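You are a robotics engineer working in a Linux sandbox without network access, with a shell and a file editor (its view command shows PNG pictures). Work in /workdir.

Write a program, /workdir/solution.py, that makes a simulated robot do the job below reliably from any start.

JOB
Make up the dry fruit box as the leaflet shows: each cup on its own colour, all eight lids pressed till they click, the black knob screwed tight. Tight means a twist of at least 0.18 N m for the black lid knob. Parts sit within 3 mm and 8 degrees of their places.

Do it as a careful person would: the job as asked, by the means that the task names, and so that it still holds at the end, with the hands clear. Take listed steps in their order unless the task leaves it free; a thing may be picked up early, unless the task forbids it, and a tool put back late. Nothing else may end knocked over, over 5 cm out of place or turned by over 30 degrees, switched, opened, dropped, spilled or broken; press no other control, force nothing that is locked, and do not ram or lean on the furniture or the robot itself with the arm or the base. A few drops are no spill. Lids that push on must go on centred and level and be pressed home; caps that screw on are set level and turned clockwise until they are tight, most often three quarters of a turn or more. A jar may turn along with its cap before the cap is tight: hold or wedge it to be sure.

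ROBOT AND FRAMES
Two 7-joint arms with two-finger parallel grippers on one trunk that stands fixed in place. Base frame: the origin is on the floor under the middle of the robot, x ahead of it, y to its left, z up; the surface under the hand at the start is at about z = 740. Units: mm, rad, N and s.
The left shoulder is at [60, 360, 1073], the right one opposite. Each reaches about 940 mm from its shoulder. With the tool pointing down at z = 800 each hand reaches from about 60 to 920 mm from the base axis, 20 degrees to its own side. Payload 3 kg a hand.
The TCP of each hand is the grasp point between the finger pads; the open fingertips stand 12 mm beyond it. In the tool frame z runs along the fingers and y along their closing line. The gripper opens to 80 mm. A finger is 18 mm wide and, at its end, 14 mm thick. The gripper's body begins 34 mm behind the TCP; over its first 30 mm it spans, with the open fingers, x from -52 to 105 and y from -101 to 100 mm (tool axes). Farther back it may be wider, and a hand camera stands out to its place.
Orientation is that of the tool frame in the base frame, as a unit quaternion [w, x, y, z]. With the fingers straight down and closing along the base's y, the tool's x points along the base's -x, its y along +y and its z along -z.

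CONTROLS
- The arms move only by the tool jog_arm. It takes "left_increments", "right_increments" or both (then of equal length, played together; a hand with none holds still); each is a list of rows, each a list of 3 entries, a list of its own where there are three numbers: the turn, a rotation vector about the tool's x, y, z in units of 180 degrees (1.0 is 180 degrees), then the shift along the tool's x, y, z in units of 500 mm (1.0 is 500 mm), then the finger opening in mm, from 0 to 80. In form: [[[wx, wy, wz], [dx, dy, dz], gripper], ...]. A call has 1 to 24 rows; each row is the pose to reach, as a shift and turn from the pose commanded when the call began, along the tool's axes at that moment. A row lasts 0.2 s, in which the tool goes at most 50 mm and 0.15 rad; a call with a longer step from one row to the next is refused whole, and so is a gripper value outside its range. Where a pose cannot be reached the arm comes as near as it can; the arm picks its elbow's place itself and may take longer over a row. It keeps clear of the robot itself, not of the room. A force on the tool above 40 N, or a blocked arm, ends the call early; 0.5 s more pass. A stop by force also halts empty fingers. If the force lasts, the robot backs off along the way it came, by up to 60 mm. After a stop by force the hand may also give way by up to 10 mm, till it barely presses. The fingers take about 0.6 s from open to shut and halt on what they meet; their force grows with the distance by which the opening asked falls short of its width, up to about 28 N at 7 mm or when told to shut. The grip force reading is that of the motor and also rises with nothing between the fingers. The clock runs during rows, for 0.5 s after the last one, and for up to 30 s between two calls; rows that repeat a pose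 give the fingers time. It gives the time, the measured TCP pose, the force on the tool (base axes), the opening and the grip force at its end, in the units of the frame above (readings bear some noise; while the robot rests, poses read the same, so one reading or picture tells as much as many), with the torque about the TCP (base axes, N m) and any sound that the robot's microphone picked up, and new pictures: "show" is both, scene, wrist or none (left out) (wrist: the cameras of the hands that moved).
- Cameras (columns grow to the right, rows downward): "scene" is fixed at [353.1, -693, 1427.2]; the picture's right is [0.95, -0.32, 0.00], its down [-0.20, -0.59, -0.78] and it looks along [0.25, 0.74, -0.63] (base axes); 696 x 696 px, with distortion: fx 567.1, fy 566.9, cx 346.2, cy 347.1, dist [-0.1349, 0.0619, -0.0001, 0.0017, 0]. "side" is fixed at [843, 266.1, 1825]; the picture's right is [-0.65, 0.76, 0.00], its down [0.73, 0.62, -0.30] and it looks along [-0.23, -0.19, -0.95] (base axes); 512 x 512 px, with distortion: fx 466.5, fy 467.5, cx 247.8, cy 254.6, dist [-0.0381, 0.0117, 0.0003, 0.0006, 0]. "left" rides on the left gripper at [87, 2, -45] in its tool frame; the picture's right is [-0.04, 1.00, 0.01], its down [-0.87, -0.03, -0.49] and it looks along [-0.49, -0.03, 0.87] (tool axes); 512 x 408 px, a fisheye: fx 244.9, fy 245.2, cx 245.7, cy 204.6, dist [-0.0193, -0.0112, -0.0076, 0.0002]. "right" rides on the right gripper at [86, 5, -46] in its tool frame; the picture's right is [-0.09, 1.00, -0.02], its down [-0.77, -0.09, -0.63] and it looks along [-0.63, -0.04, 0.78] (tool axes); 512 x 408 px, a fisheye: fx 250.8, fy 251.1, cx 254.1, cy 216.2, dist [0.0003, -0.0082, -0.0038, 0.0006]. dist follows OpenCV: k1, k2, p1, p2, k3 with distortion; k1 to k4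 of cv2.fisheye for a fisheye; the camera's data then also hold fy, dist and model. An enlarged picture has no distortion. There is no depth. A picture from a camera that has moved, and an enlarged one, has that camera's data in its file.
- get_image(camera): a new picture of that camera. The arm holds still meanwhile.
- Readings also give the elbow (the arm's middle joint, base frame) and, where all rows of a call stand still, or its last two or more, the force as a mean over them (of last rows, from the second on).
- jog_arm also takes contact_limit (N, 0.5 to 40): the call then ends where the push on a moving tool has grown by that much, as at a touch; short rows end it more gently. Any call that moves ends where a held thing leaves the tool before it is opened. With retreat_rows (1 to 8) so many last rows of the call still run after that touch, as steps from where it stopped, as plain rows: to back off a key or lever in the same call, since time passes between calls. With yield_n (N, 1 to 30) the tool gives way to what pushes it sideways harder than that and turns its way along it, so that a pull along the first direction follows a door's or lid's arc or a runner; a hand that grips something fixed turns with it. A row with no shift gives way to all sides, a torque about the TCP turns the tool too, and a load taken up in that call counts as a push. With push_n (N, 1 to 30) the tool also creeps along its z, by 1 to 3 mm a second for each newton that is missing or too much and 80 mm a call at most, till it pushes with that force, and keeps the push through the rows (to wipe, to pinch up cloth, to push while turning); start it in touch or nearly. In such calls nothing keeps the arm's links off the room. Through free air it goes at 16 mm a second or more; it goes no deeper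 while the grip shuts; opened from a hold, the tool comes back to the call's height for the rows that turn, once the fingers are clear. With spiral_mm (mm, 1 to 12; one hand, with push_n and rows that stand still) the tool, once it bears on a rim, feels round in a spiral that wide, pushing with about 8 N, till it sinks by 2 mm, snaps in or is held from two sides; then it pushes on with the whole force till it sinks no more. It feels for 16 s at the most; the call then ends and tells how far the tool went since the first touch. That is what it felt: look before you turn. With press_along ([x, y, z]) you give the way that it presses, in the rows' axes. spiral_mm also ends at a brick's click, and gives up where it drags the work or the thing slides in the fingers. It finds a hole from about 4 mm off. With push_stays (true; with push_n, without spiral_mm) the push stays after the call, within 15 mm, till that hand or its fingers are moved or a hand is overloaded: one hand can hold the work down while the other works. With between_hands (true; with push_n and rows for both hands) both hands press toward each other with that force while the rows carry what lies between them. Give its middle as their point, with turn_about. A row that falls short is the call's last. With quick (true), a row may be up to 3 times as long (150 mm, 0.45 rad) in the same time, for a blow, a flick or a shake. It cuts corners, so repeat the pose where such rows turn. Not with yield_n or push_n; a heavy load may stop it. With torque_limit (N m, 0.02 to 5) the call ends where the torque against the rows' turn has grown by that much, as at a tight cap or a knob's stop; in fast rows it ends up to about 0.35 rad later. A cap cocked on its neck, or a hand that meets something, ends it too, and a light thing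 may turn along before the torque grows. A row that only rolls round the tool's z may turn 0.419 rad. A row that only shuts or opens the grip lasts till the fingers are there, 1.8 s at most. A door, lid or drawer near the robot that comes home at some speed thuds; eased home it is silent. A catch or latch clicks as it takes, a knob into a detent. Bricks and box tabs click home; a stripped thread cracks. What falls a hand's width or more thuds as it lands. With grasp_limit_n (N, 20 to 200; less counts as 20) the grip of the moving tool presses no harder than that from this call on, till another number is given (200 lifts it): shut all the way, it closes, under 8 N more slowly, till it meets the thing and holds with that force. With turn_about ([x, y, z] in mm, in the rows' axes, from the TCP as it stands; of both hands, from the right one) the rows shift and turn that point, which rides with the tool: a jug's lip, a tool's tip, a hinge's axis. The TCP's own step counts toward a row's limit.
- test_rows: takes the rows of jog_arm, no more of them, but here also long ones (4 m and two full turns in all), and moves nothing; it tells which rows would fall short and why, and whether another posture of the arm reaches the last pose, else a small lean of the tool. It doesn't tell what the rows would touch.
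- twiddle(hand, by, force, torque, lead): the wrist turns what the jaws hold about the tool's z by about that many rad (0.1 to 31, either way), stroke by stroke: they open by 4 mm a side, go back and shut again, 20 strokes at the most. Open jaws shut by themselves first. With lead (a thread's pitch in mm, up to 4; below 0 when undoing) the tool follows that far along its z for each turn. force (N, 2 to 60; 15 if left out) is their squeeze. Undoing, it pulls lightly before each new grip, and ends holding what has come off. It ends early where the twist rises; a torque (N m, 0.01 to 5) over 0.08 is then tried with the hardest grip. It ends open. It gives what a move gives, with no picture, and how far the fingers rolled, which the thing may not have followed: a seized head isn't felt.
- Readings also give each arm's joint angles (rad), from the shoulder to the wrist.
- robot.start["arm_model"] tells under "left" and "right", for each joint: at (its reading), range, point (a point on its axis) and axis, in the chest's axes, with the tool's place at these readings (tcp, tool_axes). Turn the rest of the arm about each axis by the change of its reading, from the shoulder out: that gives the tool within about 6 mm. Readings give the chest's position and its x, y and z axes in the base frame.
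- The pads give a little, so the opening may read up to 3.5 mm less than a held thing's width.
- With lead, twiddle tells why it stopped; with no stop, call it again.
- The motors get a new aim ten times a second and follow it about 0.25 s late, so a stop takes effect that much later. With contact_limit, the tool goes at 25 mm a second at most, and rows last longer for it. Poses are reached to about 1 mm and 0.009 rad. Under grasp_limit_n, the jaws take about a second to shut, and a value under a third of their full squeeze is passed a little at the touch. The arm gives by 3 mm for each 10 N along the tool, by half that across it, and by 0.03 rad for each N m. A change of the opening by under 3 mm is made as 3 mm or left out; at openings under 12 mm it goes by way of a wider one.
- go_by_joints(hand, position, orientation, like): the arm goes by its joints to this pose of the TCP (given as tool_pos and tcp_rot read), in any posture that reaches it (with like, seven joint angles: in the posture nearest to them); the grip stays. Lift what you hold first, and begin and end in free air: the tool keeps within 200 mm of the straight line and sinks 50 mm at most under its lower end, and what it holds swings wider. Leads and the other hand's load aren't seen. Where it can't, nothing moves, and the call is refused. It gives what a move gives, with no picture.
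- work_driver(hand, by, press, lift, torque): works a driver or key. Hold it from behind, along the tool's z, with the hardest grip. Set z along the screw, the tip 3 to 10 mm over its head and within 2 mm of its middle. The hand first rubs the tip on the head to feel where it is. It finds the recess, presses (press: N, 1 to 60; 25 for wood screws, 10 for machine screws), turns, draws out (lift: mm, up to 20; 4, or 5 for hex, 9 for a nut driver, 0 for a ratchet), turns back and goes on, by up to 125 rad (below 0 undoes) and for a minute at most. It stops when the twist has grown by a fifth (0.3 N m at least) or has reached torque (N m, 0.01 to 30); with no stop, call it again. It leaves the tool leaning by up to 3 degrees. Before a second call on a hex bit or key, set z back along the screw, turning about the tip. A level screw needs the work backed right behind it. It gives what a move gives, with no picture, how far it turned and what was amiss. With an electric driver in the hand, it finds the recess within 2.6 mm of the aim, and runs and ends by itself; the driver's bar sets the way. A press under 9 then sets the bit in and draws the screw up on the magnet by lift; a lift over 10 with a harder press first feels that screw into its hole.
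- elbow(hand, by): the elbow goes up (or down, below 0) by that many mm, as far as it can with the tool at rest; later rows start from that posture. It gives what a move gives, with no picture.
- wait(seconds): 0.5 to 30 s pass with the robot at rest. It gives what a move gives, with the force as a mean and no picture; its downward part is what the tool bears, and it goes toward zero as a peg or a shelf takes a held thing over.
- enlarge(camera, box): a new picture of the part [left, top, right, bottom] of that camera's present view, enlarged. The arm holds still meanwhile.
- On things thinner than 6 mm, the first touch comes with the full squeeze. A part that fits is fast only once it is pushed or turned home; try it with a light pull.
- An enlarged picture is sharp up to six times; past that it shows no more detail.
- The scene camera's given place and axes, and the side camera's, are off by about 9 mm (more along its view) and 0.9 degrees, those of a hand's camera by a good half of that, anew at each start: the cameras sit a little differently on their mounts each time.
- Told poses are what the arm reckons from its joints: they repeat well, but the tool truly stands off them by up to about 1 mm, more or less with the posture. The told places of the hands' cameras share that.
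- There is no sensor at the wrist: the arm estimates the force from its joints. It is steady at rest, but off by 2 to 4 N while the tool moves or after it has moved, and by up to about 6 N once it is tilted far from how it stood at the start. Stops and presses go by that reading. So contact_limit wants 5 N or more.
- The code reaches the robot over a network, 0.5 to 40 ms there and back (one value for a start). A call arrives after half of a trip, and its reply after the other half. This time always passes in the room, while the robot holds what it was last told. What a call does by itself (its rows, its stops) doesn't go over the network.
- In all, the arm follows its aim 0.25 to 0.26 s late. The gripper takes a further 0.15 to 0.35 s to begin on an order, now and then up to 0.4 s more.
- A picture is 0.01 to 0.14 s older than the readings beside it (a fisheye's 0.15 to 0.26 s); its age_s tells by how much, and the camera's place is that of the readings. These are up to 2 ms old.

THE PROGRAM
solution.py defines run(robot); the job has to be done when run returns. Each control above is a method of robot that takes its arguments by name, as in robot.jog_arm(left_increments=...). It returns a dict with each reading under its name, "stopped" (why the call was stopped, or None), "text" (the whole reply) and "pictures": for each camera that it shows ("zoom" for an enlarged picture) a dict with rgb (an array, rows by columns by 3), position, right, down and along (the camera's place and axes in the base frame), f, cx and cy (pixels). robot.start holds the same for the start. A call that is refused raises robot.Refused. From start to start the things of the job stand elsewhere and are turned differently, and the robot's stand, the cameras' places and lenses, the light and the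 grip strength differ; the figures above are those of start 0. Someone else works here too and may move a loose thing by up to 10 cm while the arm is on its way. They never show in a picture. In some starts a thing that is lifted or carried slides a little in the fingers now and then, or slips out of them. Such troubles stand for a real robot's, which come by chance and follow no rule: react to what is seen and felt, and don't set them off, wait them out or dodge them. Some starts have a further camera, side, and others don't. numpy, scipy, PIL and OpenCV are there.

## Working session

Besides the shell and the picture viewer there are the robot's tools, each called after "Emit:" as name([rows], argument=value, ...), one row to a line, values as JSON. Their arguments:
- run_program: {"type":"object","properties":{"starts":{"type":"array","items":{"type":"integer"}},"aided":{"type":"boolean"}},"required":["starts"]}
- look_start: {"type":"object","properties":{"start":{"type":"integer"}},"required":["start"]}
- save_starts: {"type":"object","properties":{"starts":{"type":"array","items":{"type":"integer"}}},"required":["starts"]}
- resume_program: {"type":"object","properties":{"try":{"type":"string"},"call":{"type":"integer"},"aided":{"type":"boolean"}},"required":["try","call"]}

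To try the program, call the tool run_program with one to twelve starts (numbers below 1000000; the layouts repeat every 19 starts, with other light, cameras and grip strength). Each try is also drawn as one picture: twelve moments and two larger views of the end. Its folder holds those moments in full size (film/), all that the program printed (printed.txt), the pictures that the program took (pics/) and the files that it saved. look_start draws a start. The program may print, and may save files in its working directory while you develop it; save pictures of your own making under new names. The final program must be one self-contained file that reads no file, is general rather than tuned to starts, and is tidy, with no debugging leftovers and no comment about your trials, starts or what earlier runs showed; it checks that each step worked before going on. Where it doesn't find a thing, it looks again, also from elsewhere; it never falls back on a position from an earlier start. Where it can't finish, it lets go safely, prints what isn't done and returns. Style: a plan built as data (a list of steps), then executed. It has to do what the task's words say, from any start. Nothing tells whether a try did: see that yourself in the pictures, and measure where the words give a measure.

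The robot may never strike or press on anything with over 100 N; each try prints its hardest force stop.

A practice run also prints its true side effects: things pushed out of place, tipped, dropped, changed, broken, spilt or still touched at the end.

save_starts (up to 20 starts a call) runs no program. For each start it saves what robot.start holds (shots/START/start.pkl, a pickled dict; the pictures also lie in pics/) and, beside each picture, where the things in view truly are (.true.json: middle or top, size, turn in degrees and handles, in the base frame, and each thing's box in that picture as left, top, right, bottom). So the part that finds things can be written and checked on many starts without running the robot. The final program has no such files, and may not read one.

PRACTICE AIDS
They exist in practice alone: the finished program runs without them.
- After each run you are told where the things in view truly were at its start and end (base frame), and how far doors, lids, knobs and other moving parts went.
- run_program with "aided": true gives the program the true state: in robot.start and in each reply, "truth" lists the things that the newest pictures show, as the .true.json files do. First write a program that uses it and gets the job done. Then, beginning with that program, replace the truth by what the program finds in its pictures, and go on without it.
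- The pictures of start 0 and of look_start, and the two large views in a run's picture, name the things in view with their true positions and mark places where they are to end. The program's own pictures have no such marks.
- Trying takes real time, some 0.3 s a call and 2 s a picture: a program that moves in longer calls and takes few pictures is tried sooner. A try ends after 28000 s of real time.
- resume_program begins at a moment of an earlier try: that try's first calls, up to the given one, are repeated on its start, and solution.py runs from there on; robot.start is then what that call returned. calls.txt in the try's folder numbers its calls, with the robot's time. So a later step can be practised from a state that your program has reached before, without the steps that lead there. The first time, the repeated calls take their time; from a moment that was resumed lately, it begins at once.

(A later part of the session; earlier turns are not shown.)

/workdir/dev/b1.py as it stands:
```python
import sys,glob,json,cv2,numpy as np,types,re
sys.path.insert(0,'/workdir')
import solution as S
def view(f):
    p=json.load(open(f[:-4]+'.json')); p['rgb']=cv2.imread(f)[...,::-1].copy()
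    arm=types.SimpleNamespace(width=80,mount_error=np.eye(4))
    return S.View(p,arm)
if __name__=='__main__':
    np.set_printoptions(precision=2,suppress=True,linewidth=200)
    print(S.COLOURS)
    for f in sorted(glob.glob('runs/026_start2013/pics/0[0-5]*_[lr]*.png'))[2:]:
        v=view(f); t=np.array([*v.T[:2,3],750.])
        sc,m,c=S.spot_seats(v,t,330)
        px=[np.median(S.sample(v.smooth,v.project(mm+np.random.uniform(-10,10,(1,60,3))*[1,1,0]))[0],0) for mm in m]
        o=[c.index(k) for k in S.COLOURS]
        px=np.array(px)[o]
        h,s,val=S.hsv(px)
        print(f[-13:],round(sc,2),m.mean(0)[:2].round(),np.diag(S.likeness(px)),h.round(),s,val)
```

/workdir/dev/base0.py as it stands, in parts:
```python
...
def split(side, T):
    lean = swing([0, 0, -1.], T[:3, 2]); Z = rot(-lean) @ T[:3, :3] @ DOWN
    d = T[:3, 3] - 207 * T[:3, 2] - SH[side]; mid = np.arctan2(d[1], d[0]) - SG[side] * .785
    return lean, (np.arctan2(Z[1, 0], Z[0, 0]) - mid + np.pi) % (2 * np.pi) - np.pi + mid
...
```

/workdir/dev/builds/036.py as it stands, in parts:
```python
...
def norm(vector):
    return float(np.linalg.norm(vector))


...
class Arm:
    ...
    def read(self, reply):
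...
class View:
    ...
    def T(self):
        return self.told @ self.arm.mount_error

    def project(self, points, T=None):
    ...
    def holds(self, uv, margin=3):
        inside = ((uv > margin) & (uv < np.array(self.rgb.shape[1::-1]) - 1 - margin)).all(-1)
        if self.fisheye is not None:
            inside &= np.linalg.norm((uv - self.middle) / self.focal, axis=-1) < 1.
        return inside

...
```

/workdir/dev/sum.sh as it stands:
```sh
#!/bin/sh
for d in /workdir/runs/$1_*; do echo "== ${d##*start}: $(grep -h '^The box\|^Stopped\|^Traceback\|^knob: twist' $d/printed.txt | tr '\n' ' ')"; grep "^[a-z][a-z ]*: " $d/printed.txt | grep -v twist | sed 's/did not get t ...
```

Emit:
run_program(starts=[60012,60013,60014,60015,60016,60017,60018,60019,60020,60021,60022,60023])

```text
start 60012: the program ran to its end; ended at 742 s after 428 calls; force stops 0; side effects: none; picture: runs/036_start60012/film.png
truly, at the start (base frame, mm): red cashew cup middle [590.0, 9.0, 766.0], turned 31.0 degrees; blue almond cup middle [687.0, -103.0, 766.0], turned -134.0 degrees; yellow raisin cup middle [526.0, -11.0, 766.0], turned 65.0 degrees; purple pistachio cup middle [597.0, -102.0, 766.0], turned -141.0 degrees; orange cardamom cup middle [499.0, -97.0, 766.0], turned 113.0 degrees; green melon seed cup middle [575.0, 89.0, 766.0], turned 124.0 degrees; white date cup middle [692.0, 42.0, 766.0], turned 136.0 degrees; brass knob collar middle [424.0, 130.0, 755.0], turned 117.0 degrees; small clear cup lid middle [653.0, 383.0, 761.0], turned -137.0 degrees; small clear cup lid middle [571.0, 384.0, 761.0], turned 136.0 degrees; small clear cup lid middle [383.0, 573.0, 761.0], turned 40.0 degrees; small clear cup lid middle [432.0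, 474.0, 761.0], turned 130.0 degrees; small clear cup lid middle [439.0, 388.0, 761.0], turned -36.0 degrees; small clear cup lid middle [445.0, 285.0, 761.0], turned 11.0 degrees; small clear cup lid middle [447.0, 199.0, 761.0], turned -14.0 degrees; large window lid middle [564.0, 549.0, 766.0], turned -2.0 degrees
truly, at the end (base frame, mm): red cashew cup middle [599.0, 239.0, 770.0], turned 37.0 degrees; blue almond cup middle [661.0, 249.0, 770.0], turned -116.0 degrees; yellow raisin cup middle [639.0, 191.0, 770.0], turned 9.0 degrees; purple pistachio cup middle [577.0, 180.0, 770.0], turned -83.0 degrees; orange cardamom cup middle [538.0, 228.0, 770.0], turned 118.0 degrees; green melon seed cup middle [559.0, 286.0, 770.0], turned 49.0 degrees; white date cup middle [621.0, 297.0, 770.0], turned 40.0 degrees; brass knob collar middle [599.0, 238.0, 821.0], turned 114.0 degrees; small clear cup lid middle [661.0, 249.0, 794.0], turned -166.0 degrees; small clear cup lid middle [599.0, 239.0, 794.0], turned -158.0 degrees; small clear cup lid middle [559.0, 286.0, 794.0], turned 17.0 degrees; small clear cup lid middle [621.0, 297.0, 794.0], turned 164.0 degrees; small clear cup lid middle [538.0, 228.0, 794.0], turned -29.0 degrees; small clear cup lid middle [577.0, 180.0, 794.0], turned 51.0 degrees; small clear cup lid middle [639.0, 191.0, 794.0], turned -36.0 degrees; large window lid middle [599.0, 239.0, 818.0], turned -9.0 degrees
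red cup: it is no longer seen where it was
knob: twist 0.32 N m
The box is made up.

start 60013: the program ran to its end; ended at 805 s after 405 calls; force stops 0; side effects: none; picture: runs/036_start60013/film.png
truly, at the start (base frame, mm): red cashew cup middle [731.0, -198.0, 763.0], turned 175.0 degrees; blue almond cup middle [551.0, 75.0, 763.0], turned -55.0 degrees; yellow raisin cup middle [690.0, 137.0, 763.0], turned 79.0 degrees; purple pistachio cup middle [766.0, 107.0, 763.0], turned -69.0 degrees; orange cardamom cup middle [555.0, -296.0, 763.0], turned 55.0 degrees; green melon seed cup middle [585.0, 234.0, 763.0], turned 114.0 degrees; white date cup middle [523.0, -190.0, 763.0], turned 3.0 degrees; brass knob collar middle [527.0, -84.0, 752.0], turned 95.0 degrees; small clear cup lid middle [595.0, -399.0, 758.0], turned 144.0 degrees; small clear cup lid middle [555.0, -15.0, 758.0], turned 125.0 degrees; small clear cup lid middle [555.0, 320.0, 758.0], turned 66.0 degrees; small clear cup lid middle [690.0, -375.0, 758.0], turned 151.0 degrees; small clear cup lid middle [592.0, 142.0, 758.0], turned -122.0 degrees; small clear cup lid middle [787.0, -360.0, 758.0], turned 47.0 degrees; small clear cup lid middle [679.0, -255.0, 758.0], turned -117.0 degrees; large window lid middle [750.0, 262.0, 762.0], turned 116.0 degrees
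truly, at the end (base frame, mm): red cashew cup middle [716.0, -29.0, 766.0], turned 107.0 degrees; blue almond cup middle [777.0, -29.0, 766.0], turned -48.0 degrees; yellow raisin cup middle [746.0, -82.0, 766.0], turned 34.0 degrees; purple pistachio cup middle [685.0, -82.0, 766.0], turned -63.0 degrees; orange cardamom cup middle [655.0, -29.0, 766.0], turned 44.0 degrees; green melon seed cup middle [687.0, 24.0, 766.0], turned 60.0 degrees; white date cup middle [747.0, 24.0, 766.0], turned 83.0 degrees; brass knob collar middle [717.0, -29.0, 816.0], turned 100.0 degrees; small clear cup lid middle [687.0, 24.0, 789.0], turned 117.0 degrees; small clear cup lid middle [716.0, -29.0, 789.0], turned 130.0 degrees; small clear cup lid middle [747.0, 24.0, 789.0], turned 100.0 degrees; small clear cup lid middle [655.0, -29.0, 789.0], turned 154.0 degrees; small clear cup lid middle [777.0, -29.0, 789.0], turned -112.0 degrees; small clear cup lid middle [685.0, -82.0, 789.0], turned 78.0 degrees; small clear cup lid middle [746.0, -82.0, 789.0], turned -152.0 degrees; large window lid middle [716.0, -29.0, 814.0], turned 123.0 degrees
knob: twist 0.43 N m
The box is made up.

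start 60014: the program ran to its end; ended at 900 s after 451 calls; force stops 0; side effects: none; picture: runs/036_start60014/film.png
truly, at the start (base frame, mm): red cashew cup middle [671.0, -255.0, 761.0], turned -171.0 degrees; blue almond cup middle [833.0, 83.0, 761.0], turned -164.0 degrees; yellow raisin cup middle [687.0, -178.0, 761.0], turned 92.0 degrees; purple pistachio cup middle [649.0, 395.0, 761.0], turned -111.0 degrees; orange cardamom cup middle [557.0, -42.0, 761.0], turned 100.0 degrees; green melon seed cup middle [726.0, -330.0, 761.0], turned -179.0 degrees; white date cup middle [668.0, -439.0, 761.0], turned 173.0 degrees; brass knob collar middle [509.0, -103.0, 749.0], turned -94.0 degrees; small clear cup lid middle [634.0, 189.0, 756.0], turned -6.0 degrees; small clear cup lid middle [745.0, 130.0, 756.0], turned -132.0 degrees; small clear cup lid middle [573.0, -207.0, 756.0], turned -80.0 degrees; small clear cup lid middle [639.0, 277.0, 756.0], turned 78.0 degrees; small clear cup lid middle [786.0, -239.0, 756.0], turned -158.0 degrees; small clear cup lid middle [577.0, 82.0, 756.0], turned -150.0 degrees; small clear cup lid middle [745.0, -407.0, 756.0], turned -122.0 degrees; large window lid middle [800.0, 269.0, 760.0], turned 170.0 degrees
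truly, at the end (base frame, mm): red cashew cup middle [731.0, -37.0, 765.0], turned 158.0 degrees; blue almond cup middle [795.0, -51.0, 765.0], turned -125.0 degrees; yellow raisin cup middle [750.0, -99.0, 765.0], turned -108.0 degrees; purple pistachio cup middle [687.0, -85.0, 765.0], turned -67.0 degrees; orange cardamom cup middle [667.0, -23.0, 765.0], turned 75.0 degrees; green melon seed cup middle [712.0, 25.0, 765.0], turned -72.0 degrees; white date cup middle [775.0, 11.0, 765.0], turned -138.0 degrees; brass knob collar middle [731.0, -38.0, 818.0], turned -168.0 degrees; small clear cup lid middle [667.0, -23.0, 789.0], turned 10.0 degrees; small clear cup lid middle [731.0, -37.0, 789.0], turned -51.0 degrees; small clear cup lid middle [687.0, -85.0, 789.0], turned -65.0 degrees; small clear cup lid middle [775.0, 11.0, 789.0], turned 80.0 degrees; small clear cup lid middle [750.0, -99.0, 789.0], turned -156.0 degrees; small clear cup lid middle [795.0, -51.0, 789.0], turned -139.0 degrees; small clear cup lid middle [712.0, 25.0, 789.0], turned -152.0 degrees; large window lid middle [731.0, -37.0, 815.0], turned 170.0 degrees
window lid: the left hand did not get to where it was sent: stopped in row 4 (left hand): the held thing left the tool; the commanded pose is now the measured one
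collar: the fingers met something on their way down
knob: the right hand did not get to where it was sent: stopped in row 3 (right hand): the held thing left the tool; the commanded pose is now the measured one
knob: twist 0.32 N m
The box is made up.

start 60015: the program ran to its end; ended at 850 s after 401 calls; force stops 0; side effects: none; picture: runs/036_start60015/film.png
truly, at the start (base frame, mm): red cashew cup middle [625.0, -288.0, 768.0], turned 10.0 degrees; blue almond cup middle [727.0, -24.0, 768.0], turned 123.0 degrees; yellow raisin cup middle [543.0, -140.0, 768.0], turned 70.0 degrees; purple pistachio cup middle [529.0, -73.0, 768.0], turned 40.0 degrees; orange cardamom cup middle [752.0, -240.0, 768.0], turned 132.0 degrees; green melon seed cup middle [600.0, -51.0, 768.0], turned -88.0 degrees; white date cup middle [641.0, -223.0, 768.0], turned -48.0 degrees; brass knob collar middle [475.0, -180.0, 757.0], turned 22.0 degrees; small clear cup lid middle [664.0, 262.0, 763.0], turned 18.0 degrees; small clear cup lid middle [568.0, 258.0, 763.0], turned -63.0 degrees; small clear cup lid middle [345.0, 514.0, 758.0], turned -163.0 degrees; small clear cup lid middle [451.0, 376.0, 763.0], turned 154.0 degrees; small clear cup lid middle [448.0, 294.0, 763.0], turned -6.0 degrees; small clear cup lid middle [482.0, 175.0, 763.0], turned 112.0 degrees; small clear cup lid middle [447.0, 100.0, 763.0], turned 144.0 degrees; large window lid middle [582.0, 443.0, 768.0], turned -170.0 degrees
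truly, at the end (base frame, mm): red cashew cup middle [618.0, 124.0, 772.0], turned -21.0 degrees; blue almond cup middle [679.0, 133.0, 772.0], turned 140.0 degrees; yellow raisin cup middle [657.0, 76.0, 772.0], turned 44.0 degrees; purple pistachio cup middle [596.0, 67.0, 772.0], turned 90.0 degrees; orange cardamom cup middle [558.0, 115.0, 772.0], turned 128.0 degrees; green melon seed cup middle [581.0, 172.0, 772.0], turned -139.0 degrees; white date cup middle [641.0, 181.0, 772.0], turned 20.0 degrees; brass knob collar middle [619.0, 124.0, 822.0], turned 17.0 degrees; small clear cup lid middle [657.0, 76.0, 795.0], turned -43.0 degrees; small clear cup lid middle [618.0, 124.0, 795.0], turned -7.0 degrees; small clear cup lid middle [581.0, 172.0, 795.0], turned -126.0 degrees; small clear cup lid middle [641.0, 181.0, 795.0], turned -171.0 degrees; small clear cup lid middle [558.0, 115.0, 795.0], turned -12.0 degrees; small clear cup lid middle [679.0, 133.0, 795.0], turned 112.0 degrees; small clear cup lid middle [596.0, 67.0, 795.0], turned 172.0 degrees; large window lid middle [619.0, 124.0, 819.0], turned -175.0 degrees
knob: twist 0.43 N m
The box is made up.

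start 60016: the program ran to its end; ended at 719 s after 392 calls; force stops 0; side effects: none; picture: runs/036_start60016/film.png
truly, at the start (base frame, mm): red cashew cup middle [665.0, 422.0, 775.0], turned -174.0 degrees; blue almond cup middle [553.0, 89.0, 775.0], turned 29.0 degrees; yellow raisin cup middle [459.0, 422.0, 775.0], turned 174.0 degrees; purple pistachio cup middle [577.0, 425.0, 775.0], turned -57.0 degrees; orange cardamom cup middle [621.0, -135.0, 775.0], turned -170.0 degrees; green melon seed cup middle [647.0, -19.0, 775.0], turned 158.0 degrees; white date cup middle [750.0, -69.0, 775.0], turned -78.0 degrees; brass knob collar middle [459.0, -47.0, 753.0], turned -136.0 degrees; small clear cup lid middle [636.0, 80.0, 770.0], turned 141.0 degrees; small clear cup lid middle [706.0, 123.0, 770.0], turned 51.0 degrees; small clear cup lid middle [406.0, 643.0, 770.0], turned 34.0 degrees; small clear cup lid middle [405.0, 569.0, 770.0], turned 46.0 degrees; small clear cup lid middle [553.0, 5.0, 770.0], turned 140.0 degrees; small clear cup lid middle [446.0, 339.0, 770.0], turned 142.0 degrees; small clear cup lid middle [438.0, 198.0, 770.0], turned -16.0 degrees; large window lid middle [591.0, 573.0, 774.0], turned -165.0 degrees
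truly, at the end (base frame, mm): red cashew cup middle [627.0, 275.0, 779.0], turned -98.0 degrees; blue almond cup middle [688.0, 285.0, 779.0], turned 13.0 degrees; yellow raisin cup middle [666.0, 228.0, 779.0], turned 161.0 degrees; purple pistachio cup middle [605.0, 218.0, 779.0], turned -42.0 degrees; orange cardamom cup middle [567.0, 266.0, 779.0], turned -175.0 degrees; green melon seed cup middle [589.0, 322.0, 779.0], turned 100.0 degrees; white date cup middle [650.0, 333.0, 779.0], turned 13.0 degrees; brass knob collar middle [628.0, 275.0, 829.0], turned -139.0 degrees; small clear cup lid middle [605.0, 218.0, 802.0], turned -139.0 degrees; small clear cup lid middle [627.0, 275.0, 802.0], turned 64.0 degrees; small clear cup lid middle [589.0, 322.0, 802.0], turned 13.0 degrees; small clear cup lid middle [650.0, 333.0, 802.0], turned 79.0 degrees; small clear cup lid middle [567.0, 266.0, 802.0], turned 139.0 degrees; small clear cup lid middle [688.0, 285.0, 802.0], turned 142.0 degrees; small clear cup lid middle [666.0, 228.0, 802.0], turned -31.0 degrees; large window lid middle [627.0, 275.0, 826.0], turned -172.0 degrees
knob: twist 0.40 N m
The box is made up.

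start 60017: the program ran to its end; ended at 798 s after 406 calls; force stops 0; side effects: none; picture: runs/036_start60017/film.png
truly, at the start (base frame, mm): red cashew cup middle [650.0, -103.0, 758.0], turned -107.0 degrees; blue almond cup middle [590.0, -158.0, 758.0], turned 139.0 degrees; yellow raisin cup middle [459.0, 96.0, 758.0], turned 152.0 degrees; purple pistachio cup middle [474.0, 330.0, 758.0], turned 69.0 degrees; orange cardamom cup middle [604.0, -354.0, 752.0], turned 178.0 degrees; green melon seed cup middle [620.0, 196.0, 758.0], turned 47.0 degrees; white date cup middle [522.0, -149.0, 758.0], turned -118.0 degrees; brass knob collar middle [409.0, -311.0, 747.0], turned 128.0 degrees; small clear cup lid middle [491.0, 177.0, 753.0], turned -146.0 degrees; small clear cup lid middle [679.0, -308.0, 753.0], turned -63.0 degrees; small clear cup lid middle [461.0, 488.0, 749.0], turned -54.0 degrees; small clear cup lid middle [697.0, 214.0, 753.0], turned 97.0 degrees; small clear cup lid middle [514.0, 257.0, 753.0], turned 159.0 degrees; small clear cup lid middle [592.0, -265.0, 753.0], turned -44.0 degrees; small clear cup lid middle [724.0, -126.0, 753.0], turned -41.0 degrees; large window lid middle [664.0, 380.0, 757.0], turned -36.0 degrees
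truly, at the end (base frame, mm): red cashew cup middle [631.0, 62.0, 761.0], turned -100.0 degrees; blue almond cup middle [690.0, 59.0, 761.0], turned 131.0 degrees; yellow raisin cup middle [658.0, 10.0, 761.0], turned 91.0 degrees; purple pistachio cup middle [600.0, 13.0, 761.0], turned 108.0 degrees; orange cardamom cup middle [574.0, 64.0, 761.0], turned 79.0 degrees; green melon seed cup middle [604.0, 113.0, 761.0], turned 37.0 degrees; white date cup middle [663.0, 111.0, 761.0], turned 131.0 degrees; brass knob collar middle [632.0, 62.0, 809.0], turned 143.0 degrees; small clear cup lid middle [690.0, 59.0, 783.0], turned -138.0 degrees; small clear cup lid middle [663.0, 111.0, 783.0], turned -43.0 degrees; small clear cup lid middle [604.0, 113.0, 783.0], turned -7.0 degrees; small clear cup lid middle [631.0, 62.0, 783.0], turned -177.0 degrees; small clear cup lid middle [600.0, 13.0, 783.0], turned -176.0 degrees; small clear cup lid middle [574.0, 64.0, 783.0], turned -39.0 degrees; small clear cup lid middle [658.0, 10.0, 783.0], turned -70.0 degrees; large window lid middle [632.0, 62.0, 806.0], turned -30.0 degrees
knob: twist 0.31 N m
The box is made up.

start 60018: the program ran to its end; ended at 898 s after 475 calls; force stops 0; side effects: none; picture: runs/036_start60018/film.png
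truly, at the start (base frame, mm): red cashew cup middle [637.0, 197.0, 759.0], turned -62.0 degrees; blue almond cup middle [487.0, -253.0, 759.0], turned -51.0 degrees; yellow raisin cup middle [607.0, 99.0, 759.0], turned -38.0 degrees; purple pistachio cup middle [816.0, 29.0, 759.0], turned 11.0 degrees; orange cardamom cup middle [685.0, -508.0, 759.0], turned -68.0 degrees; green melon seed cup middle [591.0, -333.0, 759.0], turned 29.0 degrees; white date cup middle [743.0, -282.0, 759.0], turned -165.0 degrees; brass knob collar middle [515.0, -149.0, 749.0], turned -49.0 degrees; small clear cup lid middle [601.0, -234.0, 755.0], turned -15.0 degrees; small clear cup lid middle [702.0, 34.0, 755.0], turned 69.0 degrees; small clear cup lid middle [601.0, 356.0, 749.0], turned -19.0 degrees; small clear cup lid middle [681.0, -348.0, 755.0], turned -83.0 degrees; small clear cup lid middle [552.0, -57.0, 755.0], turned 5.0 degrees; small clear cup lid middle [599.0, 24.0, 755.0], turned -47.0 degrees; small clear cup lid middle [463.0, -443.0, 755.0], turned -11.0 degrees; large window lid middle [780.0, 195.0, 759.0], turned -47.0 degrees
truly, at the end (base frame, mm): red cashew cup middle [708.0, -102.0, 763.0], turned 107.0 degrees; blue almond cup middle [763.0, -115.0, 763.0], turned -71.0 degrees; yellow raisin cup middle [724.0, -157.0, 763.0], turned 61.0 degrees; purple pistachio cup middle [667.0, -143.0, 763.0], turned 67.0 degrees; orange cardamom cup middle [651.0, -88.0, 763.0], turned 136.0 degrees; green melon seed cup middle [691.0, -46.0, 763.0], turned 129.0 degrees; white date cup middle [747.0, -60.0, 763.0], turned -110.0 degrees; brass knob collar middle [707.0, -102.0, 810.0], turned -49.0 degrees; small clear cup lid middle [667.0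, -143.0, 785.0], turned -21.0 degrees; small clear cup lid middle [708.0, -102.0, 785.0], turned 100.0 degrees; small clear cup lid middle [691.0, -46.0, 785.0], turned 11.0 degrees; small clear cup lid middle [651.0, -88.0, 785.0], turned -61.0 degrees; small clear cup lid middle [763.0, -115.0, 785.0], turned 6.0 degrees; small clear cup lid middle [724.0, -157.0, 785.0], turned -72.0 degrees; small clear cup lid middle [747.0, -60.0, 785.0], turned 10.0 degrees; large window lid middle [707.0, -101.0, 807.0], turned -79.0 degrees
red cup: it is no longer seen where it was
knob: the right hand did not get to where it was sent: stopped in row 8 (right hand): the held thing left the tool; the commanded pose is now the measured one
knob: twist 0.34 N m
The box is made up.

start 60019: the program ran to its end; ended at 930 s after 440 calls; force stops 0; side effects: none; picture: runs/036_start60019/film.png
truly, at the start (base frame, mm): red cashew cup middle [711.0, -538.0, 768.0], turned 10.0 degrees; blue almond cup middle [804.0, -363.0, 768.0], turned 165.0 degrees; yellow raisin cup middle [588.0, -248.0, 768.0], turned 16.0 degrees; purple pistachio cup middle [507.0, -377.0, 768.0], turned -35.0 degrees; orange cardamom cup middle [805.0, -439.0, 765.0], turned -5.0 degrees; green melon seed cup middle [659.0, -348.0, 768.0], turned -135.0 degrees; white date cup middle [593.0, -521.0, 768.0], turned 170.0 degrees; brass knob collar middle [576.0, -180.0, 757.0], turned 160.0 degrees; small clear cup lid middle [831.0, -5.0, 763.0], turned 137.0 degrees; small clear cup lid middle [755.0, 9.0, 763.0], turned -98.0 degrees; small clear cup lid middle [617.0, 256.0, 762.0], turned 81.0 degrees; small clear cup lid middle [644.0, 149.0, 763.0], turned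 170.0 degrees; small clear cup lid middle [639.0, 56.0, 763.0], turned 10.0 degrees; small clear cup lid middle [625.0, -21.0, 763.0], turned 70.0 degrees; small clear cup lid middle [536.0, -97.0, 761.0], turned 170.0 degrees; large window lid middle [819.0, 155.0, 768.0], turned 14.0 degrees
truly, at the end (base frame, mm): red cashew cup middle [740.0, -138.0, 772.0], turned 15.0 degrees; blue almond cup middle [804.0, -150.0, 772.0], turned -160.0 degrees; yellow raisin cup middle [761.0, -200.0, 772.0], turned 108.0 degrees; purple pistachio cup middle [696.0, -187.0, 772.0], turned -3.0 degrees; orange cardamom cup middle [675.0, -125.0, 772.0], turned 167.0 degrees; green melon seed cup middle [718.0, -75.0, 772.0], turned -24.0 degrees; white date cup middle [783.0, -88.0, 772.0], turned -127.0 degrees; brass knob collar middle [739.0, -138.0, 826.0], turned 145.0 degrees; small clear cup lid middle [761.0, -200.0, 797.0], turned 56.0 degrees; small clear cup lid middle [740.0, -138.0, 797.0], turned -15.0 degrees; small clear cup lid middle [718.0, -75.0, 797.0], turned -112.0 degrees; small clear cup lid middle [783.0, -88.0, 797.0], turned 156.0 degrees; small clear cup lid middle [675.0, -125.0, 797.0], turned -13.0 degrees; small clear cup lid middle [804.0, -150.0, 797.0], turned 103.0 degrees; small clear cup lid middle [696.0, -187.0, 797.0], turned -176.0 degrees; large window lid middle [740.0, -138.0, 823.0], turned -45.0 degrees
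knob: twist 0.36 N m
The box is made up.

start 60020: the program ran to its end; ended at 842 s after 399 calls; force stops 0; side effects: none; picture: runs/036_start60020/film.png
truly, at the start (base frame, mm): red cashew cup middle [496.0, -35.0, 764.0], turned 29.0 degrees; blue almond cup middle [595.0, 0.0, 764.0], turned -41.0 degrees; yellow raisin cup middle [617.0, -86.0, 764.0], turned 105.0 degrees; purple pistachio cup middle [530.0, -171.0, 764.0], turned -34.0 degrees; orange cardamom cup middle [805.0, -236.0, 759.0], turned 156.0 degrees; green melon seed cup middle [702.0, -46.0, 764.0], turned 115.0 degrees; white date cup middle [651.0, -210.0, 764.0], turned 140.0 degrees; brass knob collar middle [428.0, -55.0, 754.0], turned -101.0 degrees; small clear cup lid middle [627.0, 252.0, 760.0], turned 84.0 degrees; small clear cup lid middle [541.0, 263.0, 760.0], turned -45.0 degrees; small clear cup lid middle [284.0, 465.0, 754.0], turned 58.0 degrees; small clear cup lid middle [411.0, 324.0, 760.0], turned -95.0 degrees; small clear cup lid middle [410.0, 253.0, 760.0], turned -110.0 degrees; small clear cup lid middle [424.0, 186.0, 760.0], turned -74.0 degrees; small clear cup lid middle [425.0, 109.0, 760.0], turned 140.0 degrees; large window lid middle [547.0, 400.0, 764.0], turned -93.0 degrees
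truly, at the end (base frame, mm): red cashew cup middle [587.0, 123.0, 768.0], turned 8.0 degrees; blue almond cup middle [644.0, 133.0, 768.0], turned -99.0 degrees; yellow raisin cup middle [624.0, 79.0, 768.0], turned 53.0 degrees; purple pistachio cup middle [567.0, 69.0, 768.0], turned 19.0 degrees; orange cardamom cup middle [530.0, 113.0, 768.0], turned -19.0 degrees; green melon seed cup middle [551.0, 166.0, 768.0], turned -122.0 degrees; white date cup middle [607.0, 176.0, 768.0], turned -146.0 degrees; brass knob collar middle [588.0, 123.0, 815.0], turned -105.0 degrees; small clear cup lid middle [587.0, 123.0, 790.0], turned 38.0 degrees; small clear cup lid middle [644.0, 133.0, 790.0], turned -8.0 degrees; small clear cup lid middle [551.0, 166.0, 790.0], turned 35.0 degrees; small clear cup lid middle [607.0, 176.0, 790.0], turned -65.0 degrees; small clear cup lid middle [530.0, 113.0, 790.0], turned -122.0 degrees; small clear cup lid middle [567.0, 69.0, 790.0], turned -42.0 degrees; small clear cup lid middle [624.0, 79.0, 790.0], turned 115.0 degrees; large window lid middle [587.0, 123.0, 812.0], turned -86.0 degrees
knob: twist 0.30 N m
The box is made up.

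start 60021: the program ran to its end; ended at 840 s after 410 calls; force stops 0; side effects: none; picture: runs/036_start60021/film.png
truly, at the start (base frame, mm): red cashew cup middle [747.0, -101.0, 768.0], turned -142.0 degrees; blue almond cup middle [543.0, -135.0, 768.0], turned 18.0 degrees; yellow raisin cup middle [488.0, -215.0, 768.0], turned -65.0 degrees; purple pistachio cup middle [484.0, 114.0, 768.0], turned -119.0 degrees; orange cardamom cup middle [731.0, 239.0, 768.0], turned 94.0 degrees; green melon seed cup middle [643.0, -219.0, 768.0], turned -127.0 degrees; white date cup middle [650.0, -310.0, 763.0], turned 177.0 degrees; brass knob collar middle [458.0, -50.0, 753.0], turned -69.0 degrees; small clear cup lid middle [761.0, -271.0, 764.0], turned 148.0 degrees; small clear cup lid middle [638.0, 234.0, 764.0], turned -95.0 degrees; small clear cup lid middle [525.0, 516.0, 758.0], turned 6.0 degrees; small clear cup lid middle [541.0, 361.0, 764.0], turned -114.0 degrees; small clear cup lid middle [567.0, 266.0, 764.0], turned -35.0 degrees; small clear cup lid middle [522.0, 208.0, 764.0], turned 176.0 degrees; small clear cup lid middle [764.0, -183.0, 764.0], turned 38.0 degrees; large window lid middle [700.0, 402.0, 768.0], turned -73.0 degrees
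truly, at the end (base frame, mm): red cashew cup middle [674.0, 95.0, 772.0], turned -147.0 degrees; blue almond cup middle [735.0, 96.0, 772.0], turned 17.0 degrees; yellow raisin cup middle [705.0, 42.0, 772.0], turned -118.0 degrees; purple pistachio cup middle [644.0, 41.0, 772.0], turned -66.0 degrees; orange cardamom cup middle [612.0, 93.0, 772.0], turned 75.0 degrees; green melon seed cup middle [642.0, 147.0, 772.0], turned -3.0 degrees; white date cup middle [703.0, 148.0, 772.0], turned -17.0 degrees; brass knob collar middle [674.0, 95.0, 822.0], turned -66.0 degrees; small clear cup lid middle [703.0, 148.0, 795.0], turned -180.0 degrees; small clear cup lid middle [674.0, 95.0, 795.0], turned -35.0 degrees; small clear cup lid middle [642.0, 147.0, 795.0], turned -110.0 degrees; small clear cup lid middle [612.0, 93.0, 795.0], turned -109.0 degrees; small clear cup lid middle [705.0, 42.0, 795.0], turned -51.0 degrees; small clear cup lid middle [735.0, 96.0, 795.0], turned -177.0 degrees; small clear cup lid middle [644.0, 41.0, 795.0], turned 67.0 degrees; large window lid middle [673.0, 95.0, 819.0], turned -68.0 degrees
knob: twist 0.31 N m
The box is made up.

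start 60022: the program ran to its end; ended at 794 s after 405 calls; force stops 0; side effects: none; picture: runs/036_start60022/film.png
truly, at the start (base frame, mm): red cashew cup middle [469.0, 113.0, 759.0], turned -170.0 degrees; blue almond cup middle [691.0, -151.0, 759.0], turned -157.0 degrees; yellow raisin cup middle [481.0, -170.0, 759.0], turned 166.0 degrees; purple pistachio cup middle [549.0, -11.0, 759.0], turned 139.0 degrees; orange cardamom cup middle [475.0, -258.0, 759.0], turned 103.0 degrees; green melon seed cup middle [643.0, -29.0, 759.0], turned 103.0 degrees; white date cup middle [641.0, -228.0, 759.0], turned 167.0 degrees; brass knob collar middle [481.0, -30.0, 748.0], turned 97.0 degrees; small clear cup lid middle [735.0, 282.0, 754.0], turned 131.0 degrees; small clear cup lid middle [650.0, 275.0, 754.0], turned -78.0 degrees; small clear cup lid middle [518.0, 463.0, 754.0], turned 27.0 degrees; small clear cup lid middle [505.0, 368.0, 754.0], turned 167.0 degrees; small clear cup lid middle [544.0, 281.0, 754.0], turned -8.0 degrees; small clear cup lid middle [515.0, 202.0, 754.0], turned -5.0 degrees; small clear cup lid middle [624.0, -131.0, 754.0], turned 19.0 degrees; large window lid middle [667.0, 440.0, 758.0], turned -17.0 degrees
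truly, at the end (base frame, mm): red cashew cup middle [660.0, 122.0, 762.0], turned -175.0 degrees; blue almond cup middle [718.0, 120.0, 762.0], turned -123.0 degrees; yellow raisin cup middle [687.0, 71.0, 762.0], turned 107.0 degrees; purple pistachio cup middle [629.0, 73.0, 762.0], turned 156.0 degrees; orange cardamom cup middle [602.0, 124.0, 762.0], turned 94.0 degrees; green melon seed cup middle [633.0, 173.0, 762.0], turned 46.0 degrees; white date cup middle [691.0, 171.0, 762.0], turned -100.0 degrees; brass knob collar middle [659.0, 122.0, 810.0], turned 105.0 degrees; small clear cup lid middle [687.0, 71.0, 784.0], turned 80.0 degrees; small clear cup lid middle [660.0, 122.0, 784.0], turned -20.0 degrees; small clear cup lid middle [633.0, 173.0, 784.0], turned -9.0 degrees; small clear cup lid middle [691.0, 171.0, 784.0], turned -169.0 degrees; small clear cup lid middle [629.0, 73.0, 784.0], turned 28.0 degrees; small clear cup lid middle [718.0, 120.0, 784.0], turned 5.0 degrees; small clear cup lid middle [602.0, 124.0, 784.0], turned 32.0 degrees; large window lid middle [659.0, 122.0, 807.0], turned -16.0 degrees
knob: twist 0.37 N m
The box is made up.

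start 60023: the program ran to its end; ended at 835 s after 455 calls; force stops 0; side effects: none; picture: runs/036_start60023/film.png
truly, at the start (base frame, mm): red cashew cup middle [584.0, -177.0, 775.0], turned 95.0 degrees; blue almond cup middle [787.0, -306.0, 775.0], turned -138.0 degrees; yellow raisin cup middle [578.0, -248.0, 775.0], turned -93.0 degrees; purple pistachio cup middle [668.0, -401.0, 775.0], turned -55.0 degrees; orange cardamom cup middle [702.0, -186.0, 775.0], turned -126.0 degrees; green melon seed cup middle [775.0, -187.0, 775.0], turned 51.0 degrees; white date cup middle [696.0, -256.0, 775.0], turned 66.0 degrees; brass knob collar middle [534.0, 121.0, 764.0], turned -159.0 degrees; small clear cup lid middle [807.0, 130.0, 770.0], turned -157.0 degrees; small clear cup lid middle [711.0, 124.0, 770.0], turned -20.0 degrees; small clear cup lid middle [570.0, 394.0, 766.0], turned -47.0 degrees; small clear cup lid middle [590.0, 233.0, 770.0], turned 9.0 degrees; small clear cup lid middle [588.0, 145.0, 770.0], turned 8.0 degrees; small clear cup lid middle [586.0, 41.0, 770.0], turned -26.0 degrees; small clear cup lid middle [526.0, -40.0, 769.0], turned -67.0 degrees; large window lid middle [757.0, 274.0, 775.0], turned -65.0 degrees
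truly, at the end (base frame, mm): red cashew cup middle [733.0, -24.0, 780.0], turned 49.0 degrees; blue almond cup middle [798.0, -23.0, 780.0], turned -123.0 degrees; yellow raisin cup middle [767.0, -80.0, 780.0], turned 25.0 degrees; purple pistachio cup middle [701.0, -83.0, 780.0], turned -13.0 degrees; orange cardamom cup middle [667.0, -27.0, 780.0], turned -83.0 degrees; green melon seed cup middle [699.0, 32.0, 780.0], turned 173.0 degrees; white date cup middle [764.0, 34.0, 780.0], turned 130.0 degrees; brass knob collar middle [534.0, 121.0, 764.0], turned -159.0 degrees; small clear cup lid middle [767.0, -80.0, 804.0], turned -115.0 degrees; small clear cup lid middle [733.0, -24.0, 804.0], turned 62.0 degrees; small clear cup lid middle [764.0, 34.0, 804.0], turned -121.0 degrees; small clear cup lid middle [594.0, 77.0, 771.0], turned 95.0 degrees; small clear cup lid middle [701.0, -83.0, 804.0], turned 30.0 degrees; small clear cup lid middle [798.0, -23.0, 804.0], turned -16.0 degrees; small clear cup lid middle [667.0, -27.0, 804.0], turned -65.0 degrees; large window lid middle [757.0, 274.0, 775.0], turned -65.0 degrees
lid of the blue cup: no hand can get at it
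lid of the orange cup: the left hand did not get to where it was sent: stopped in row 10 (left hand): the held thing left the tool; the commanded pose is now the measured one
lid of the green cup: it is no longer seen where it was
Stopped: the lid of the green cup is not to be seen. Not done: lid of the green cup, window lid, collar, knob.
```

```bash
cd /workdir/dev; python3 - <<'EOF'
from b1 import *
P=np.array([594,77,771.])
out=[]
for f in sorted(glob.glob('/workdir/runs/036_start60023/pics/*.png')):
    n=int(f.split('/')[-1][:3])
    if n<230: continue
    v=view(f); uv=v.project(P)
    if v.holds(uv,30):
        r=np.linalg.norm(v.project(P+v.T[:3,0]*55)-uv)
        M=np.array([[r/130,0,uv[0]-r],[0,r/130,uv[1]-r]])
        c=cv2.warpAffine(v.rgb,M,(260,260),flags=cv2.INTER_CUBIC|cv2.WARP_INVERSE_MAP)
        cv2.putText(c,f'{n} {np.linalg.norm(v.T[:3,3]-P):.0f}',(3,15),0,.5,(255,255,0)); out.append(c)
out=out[:18]; out+= [out[0]*0]*(-len(out)%6)
cv2.imwrite('/tmp/m.png',np.vstack([np.hstack(out[i:i+6]) for i in range(0,len(out),6)])[...,::-1])
EOF
```

```text
(no output)
```

View /tmp/m.png

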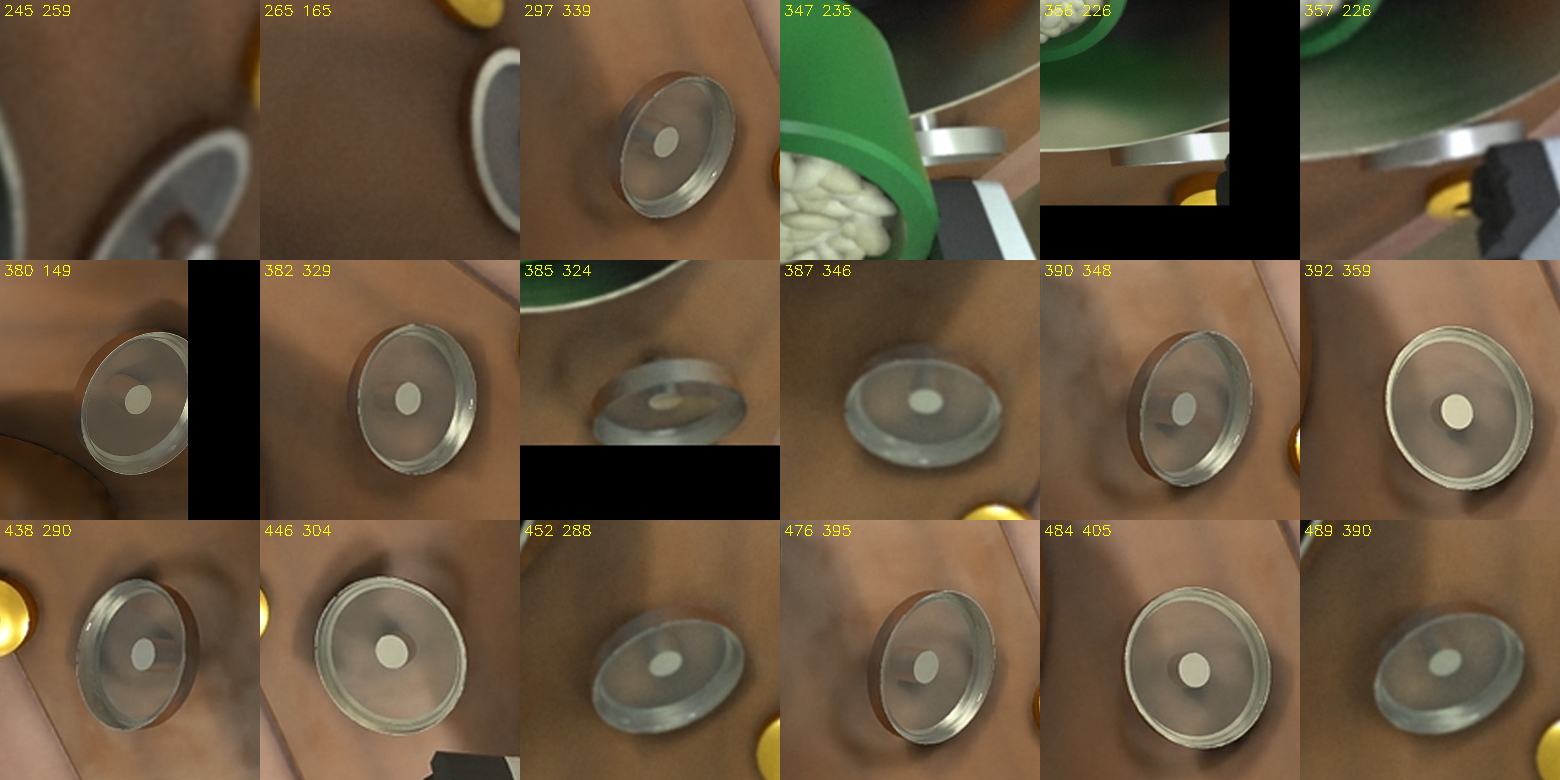

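View /workdir/runs/036_start60023/film.png

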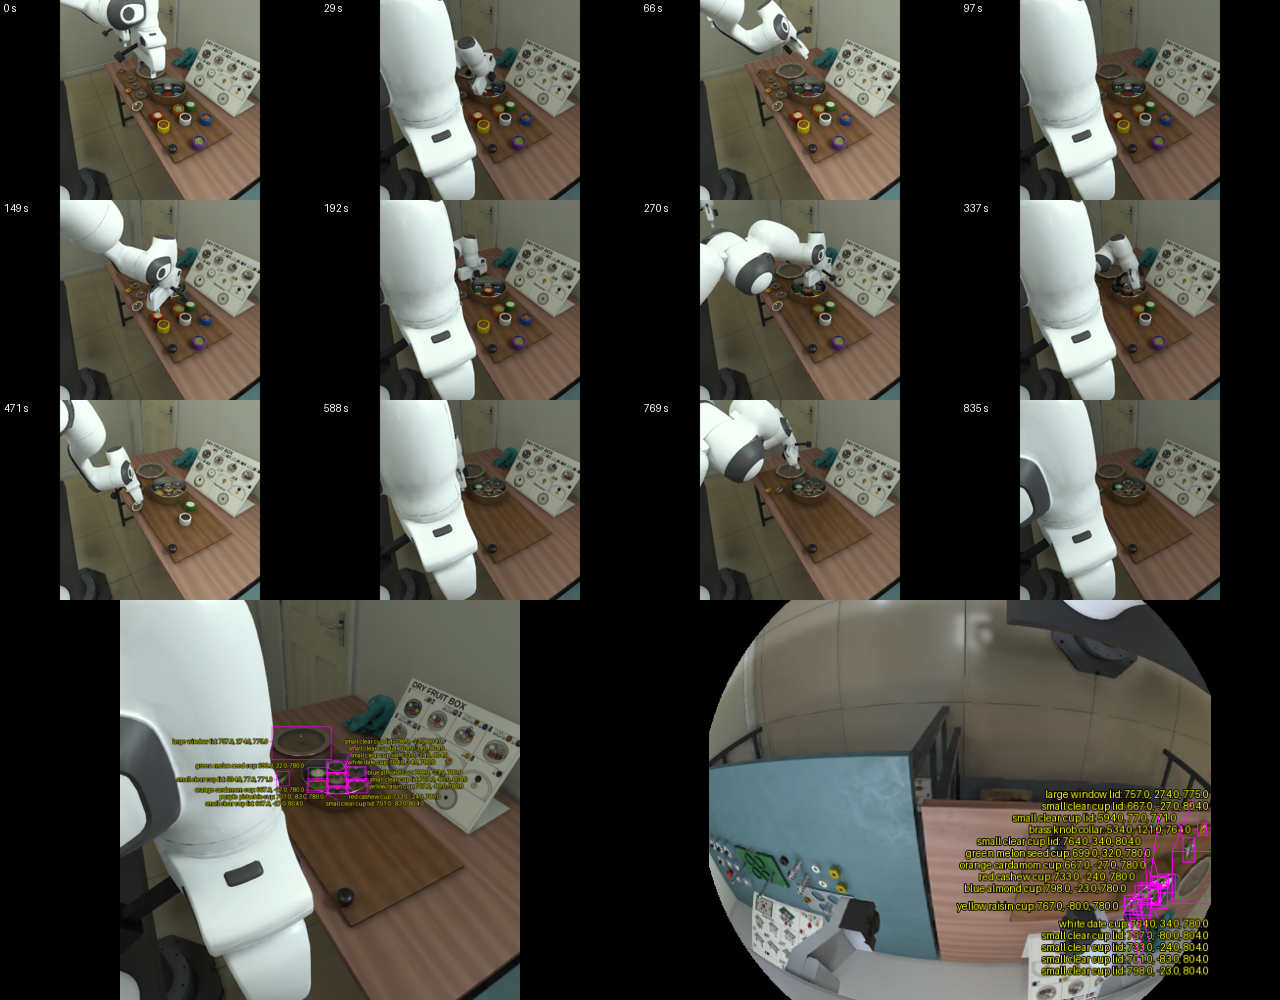

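```bash
cd /workdir/dev; grep -h "^[a-z].*\(left the tool\|left the fingers\|did not come up\)" ../runs/0[123]*/printed.txt | sed 's/lid of the [a-z]* cup/lid/; s/^[a-z]* cup/cup/; s/:.*//' | sort | uniq -c; python3 - <<'EOF'
from b1 import *
import os
out=[]
for d in sorted(glob.glob('/workdir/runs/0[123]*')):
    t=open(d+'/printed.txt').read()
    if re.search(r'^collar.*(left the tool|left the fingers|did not come up)',t,re.M) and 'made up' in t:
        fs=sorted(glob.glob(d+'/pics/*zoom.png'))
        if len(fs)<3: print('no pics',d); continue
        c=cv2.resize(cv2.imread(fs[-2]),(260,260)); cv2.putText(c,os.path.basename(d),(3,15),0,.5,(255,255,0)); out.append(c)
for s in ('60012','60013'):
    c=cv2.resize(cv2.imread(sorted(glob.glob(f'/workdir/runs/036_start{s}/pics/*zoom.png'))[-2]),(260,260)); cv2.putText(c,'not dropped',(3,15),0,.5,(255,255,0)); out.append(c)
out+= [out[0]*0]*(-len(out)%6)
cv2.imwrite('/tmp/m.png',np.vstack([np.hstack(out[i:i+6]) for i in range(0,len(out),6)]))
EOF
```

```text
      3 collar
     35 cup
      7 knob
      1 lid
      7 window lid
```

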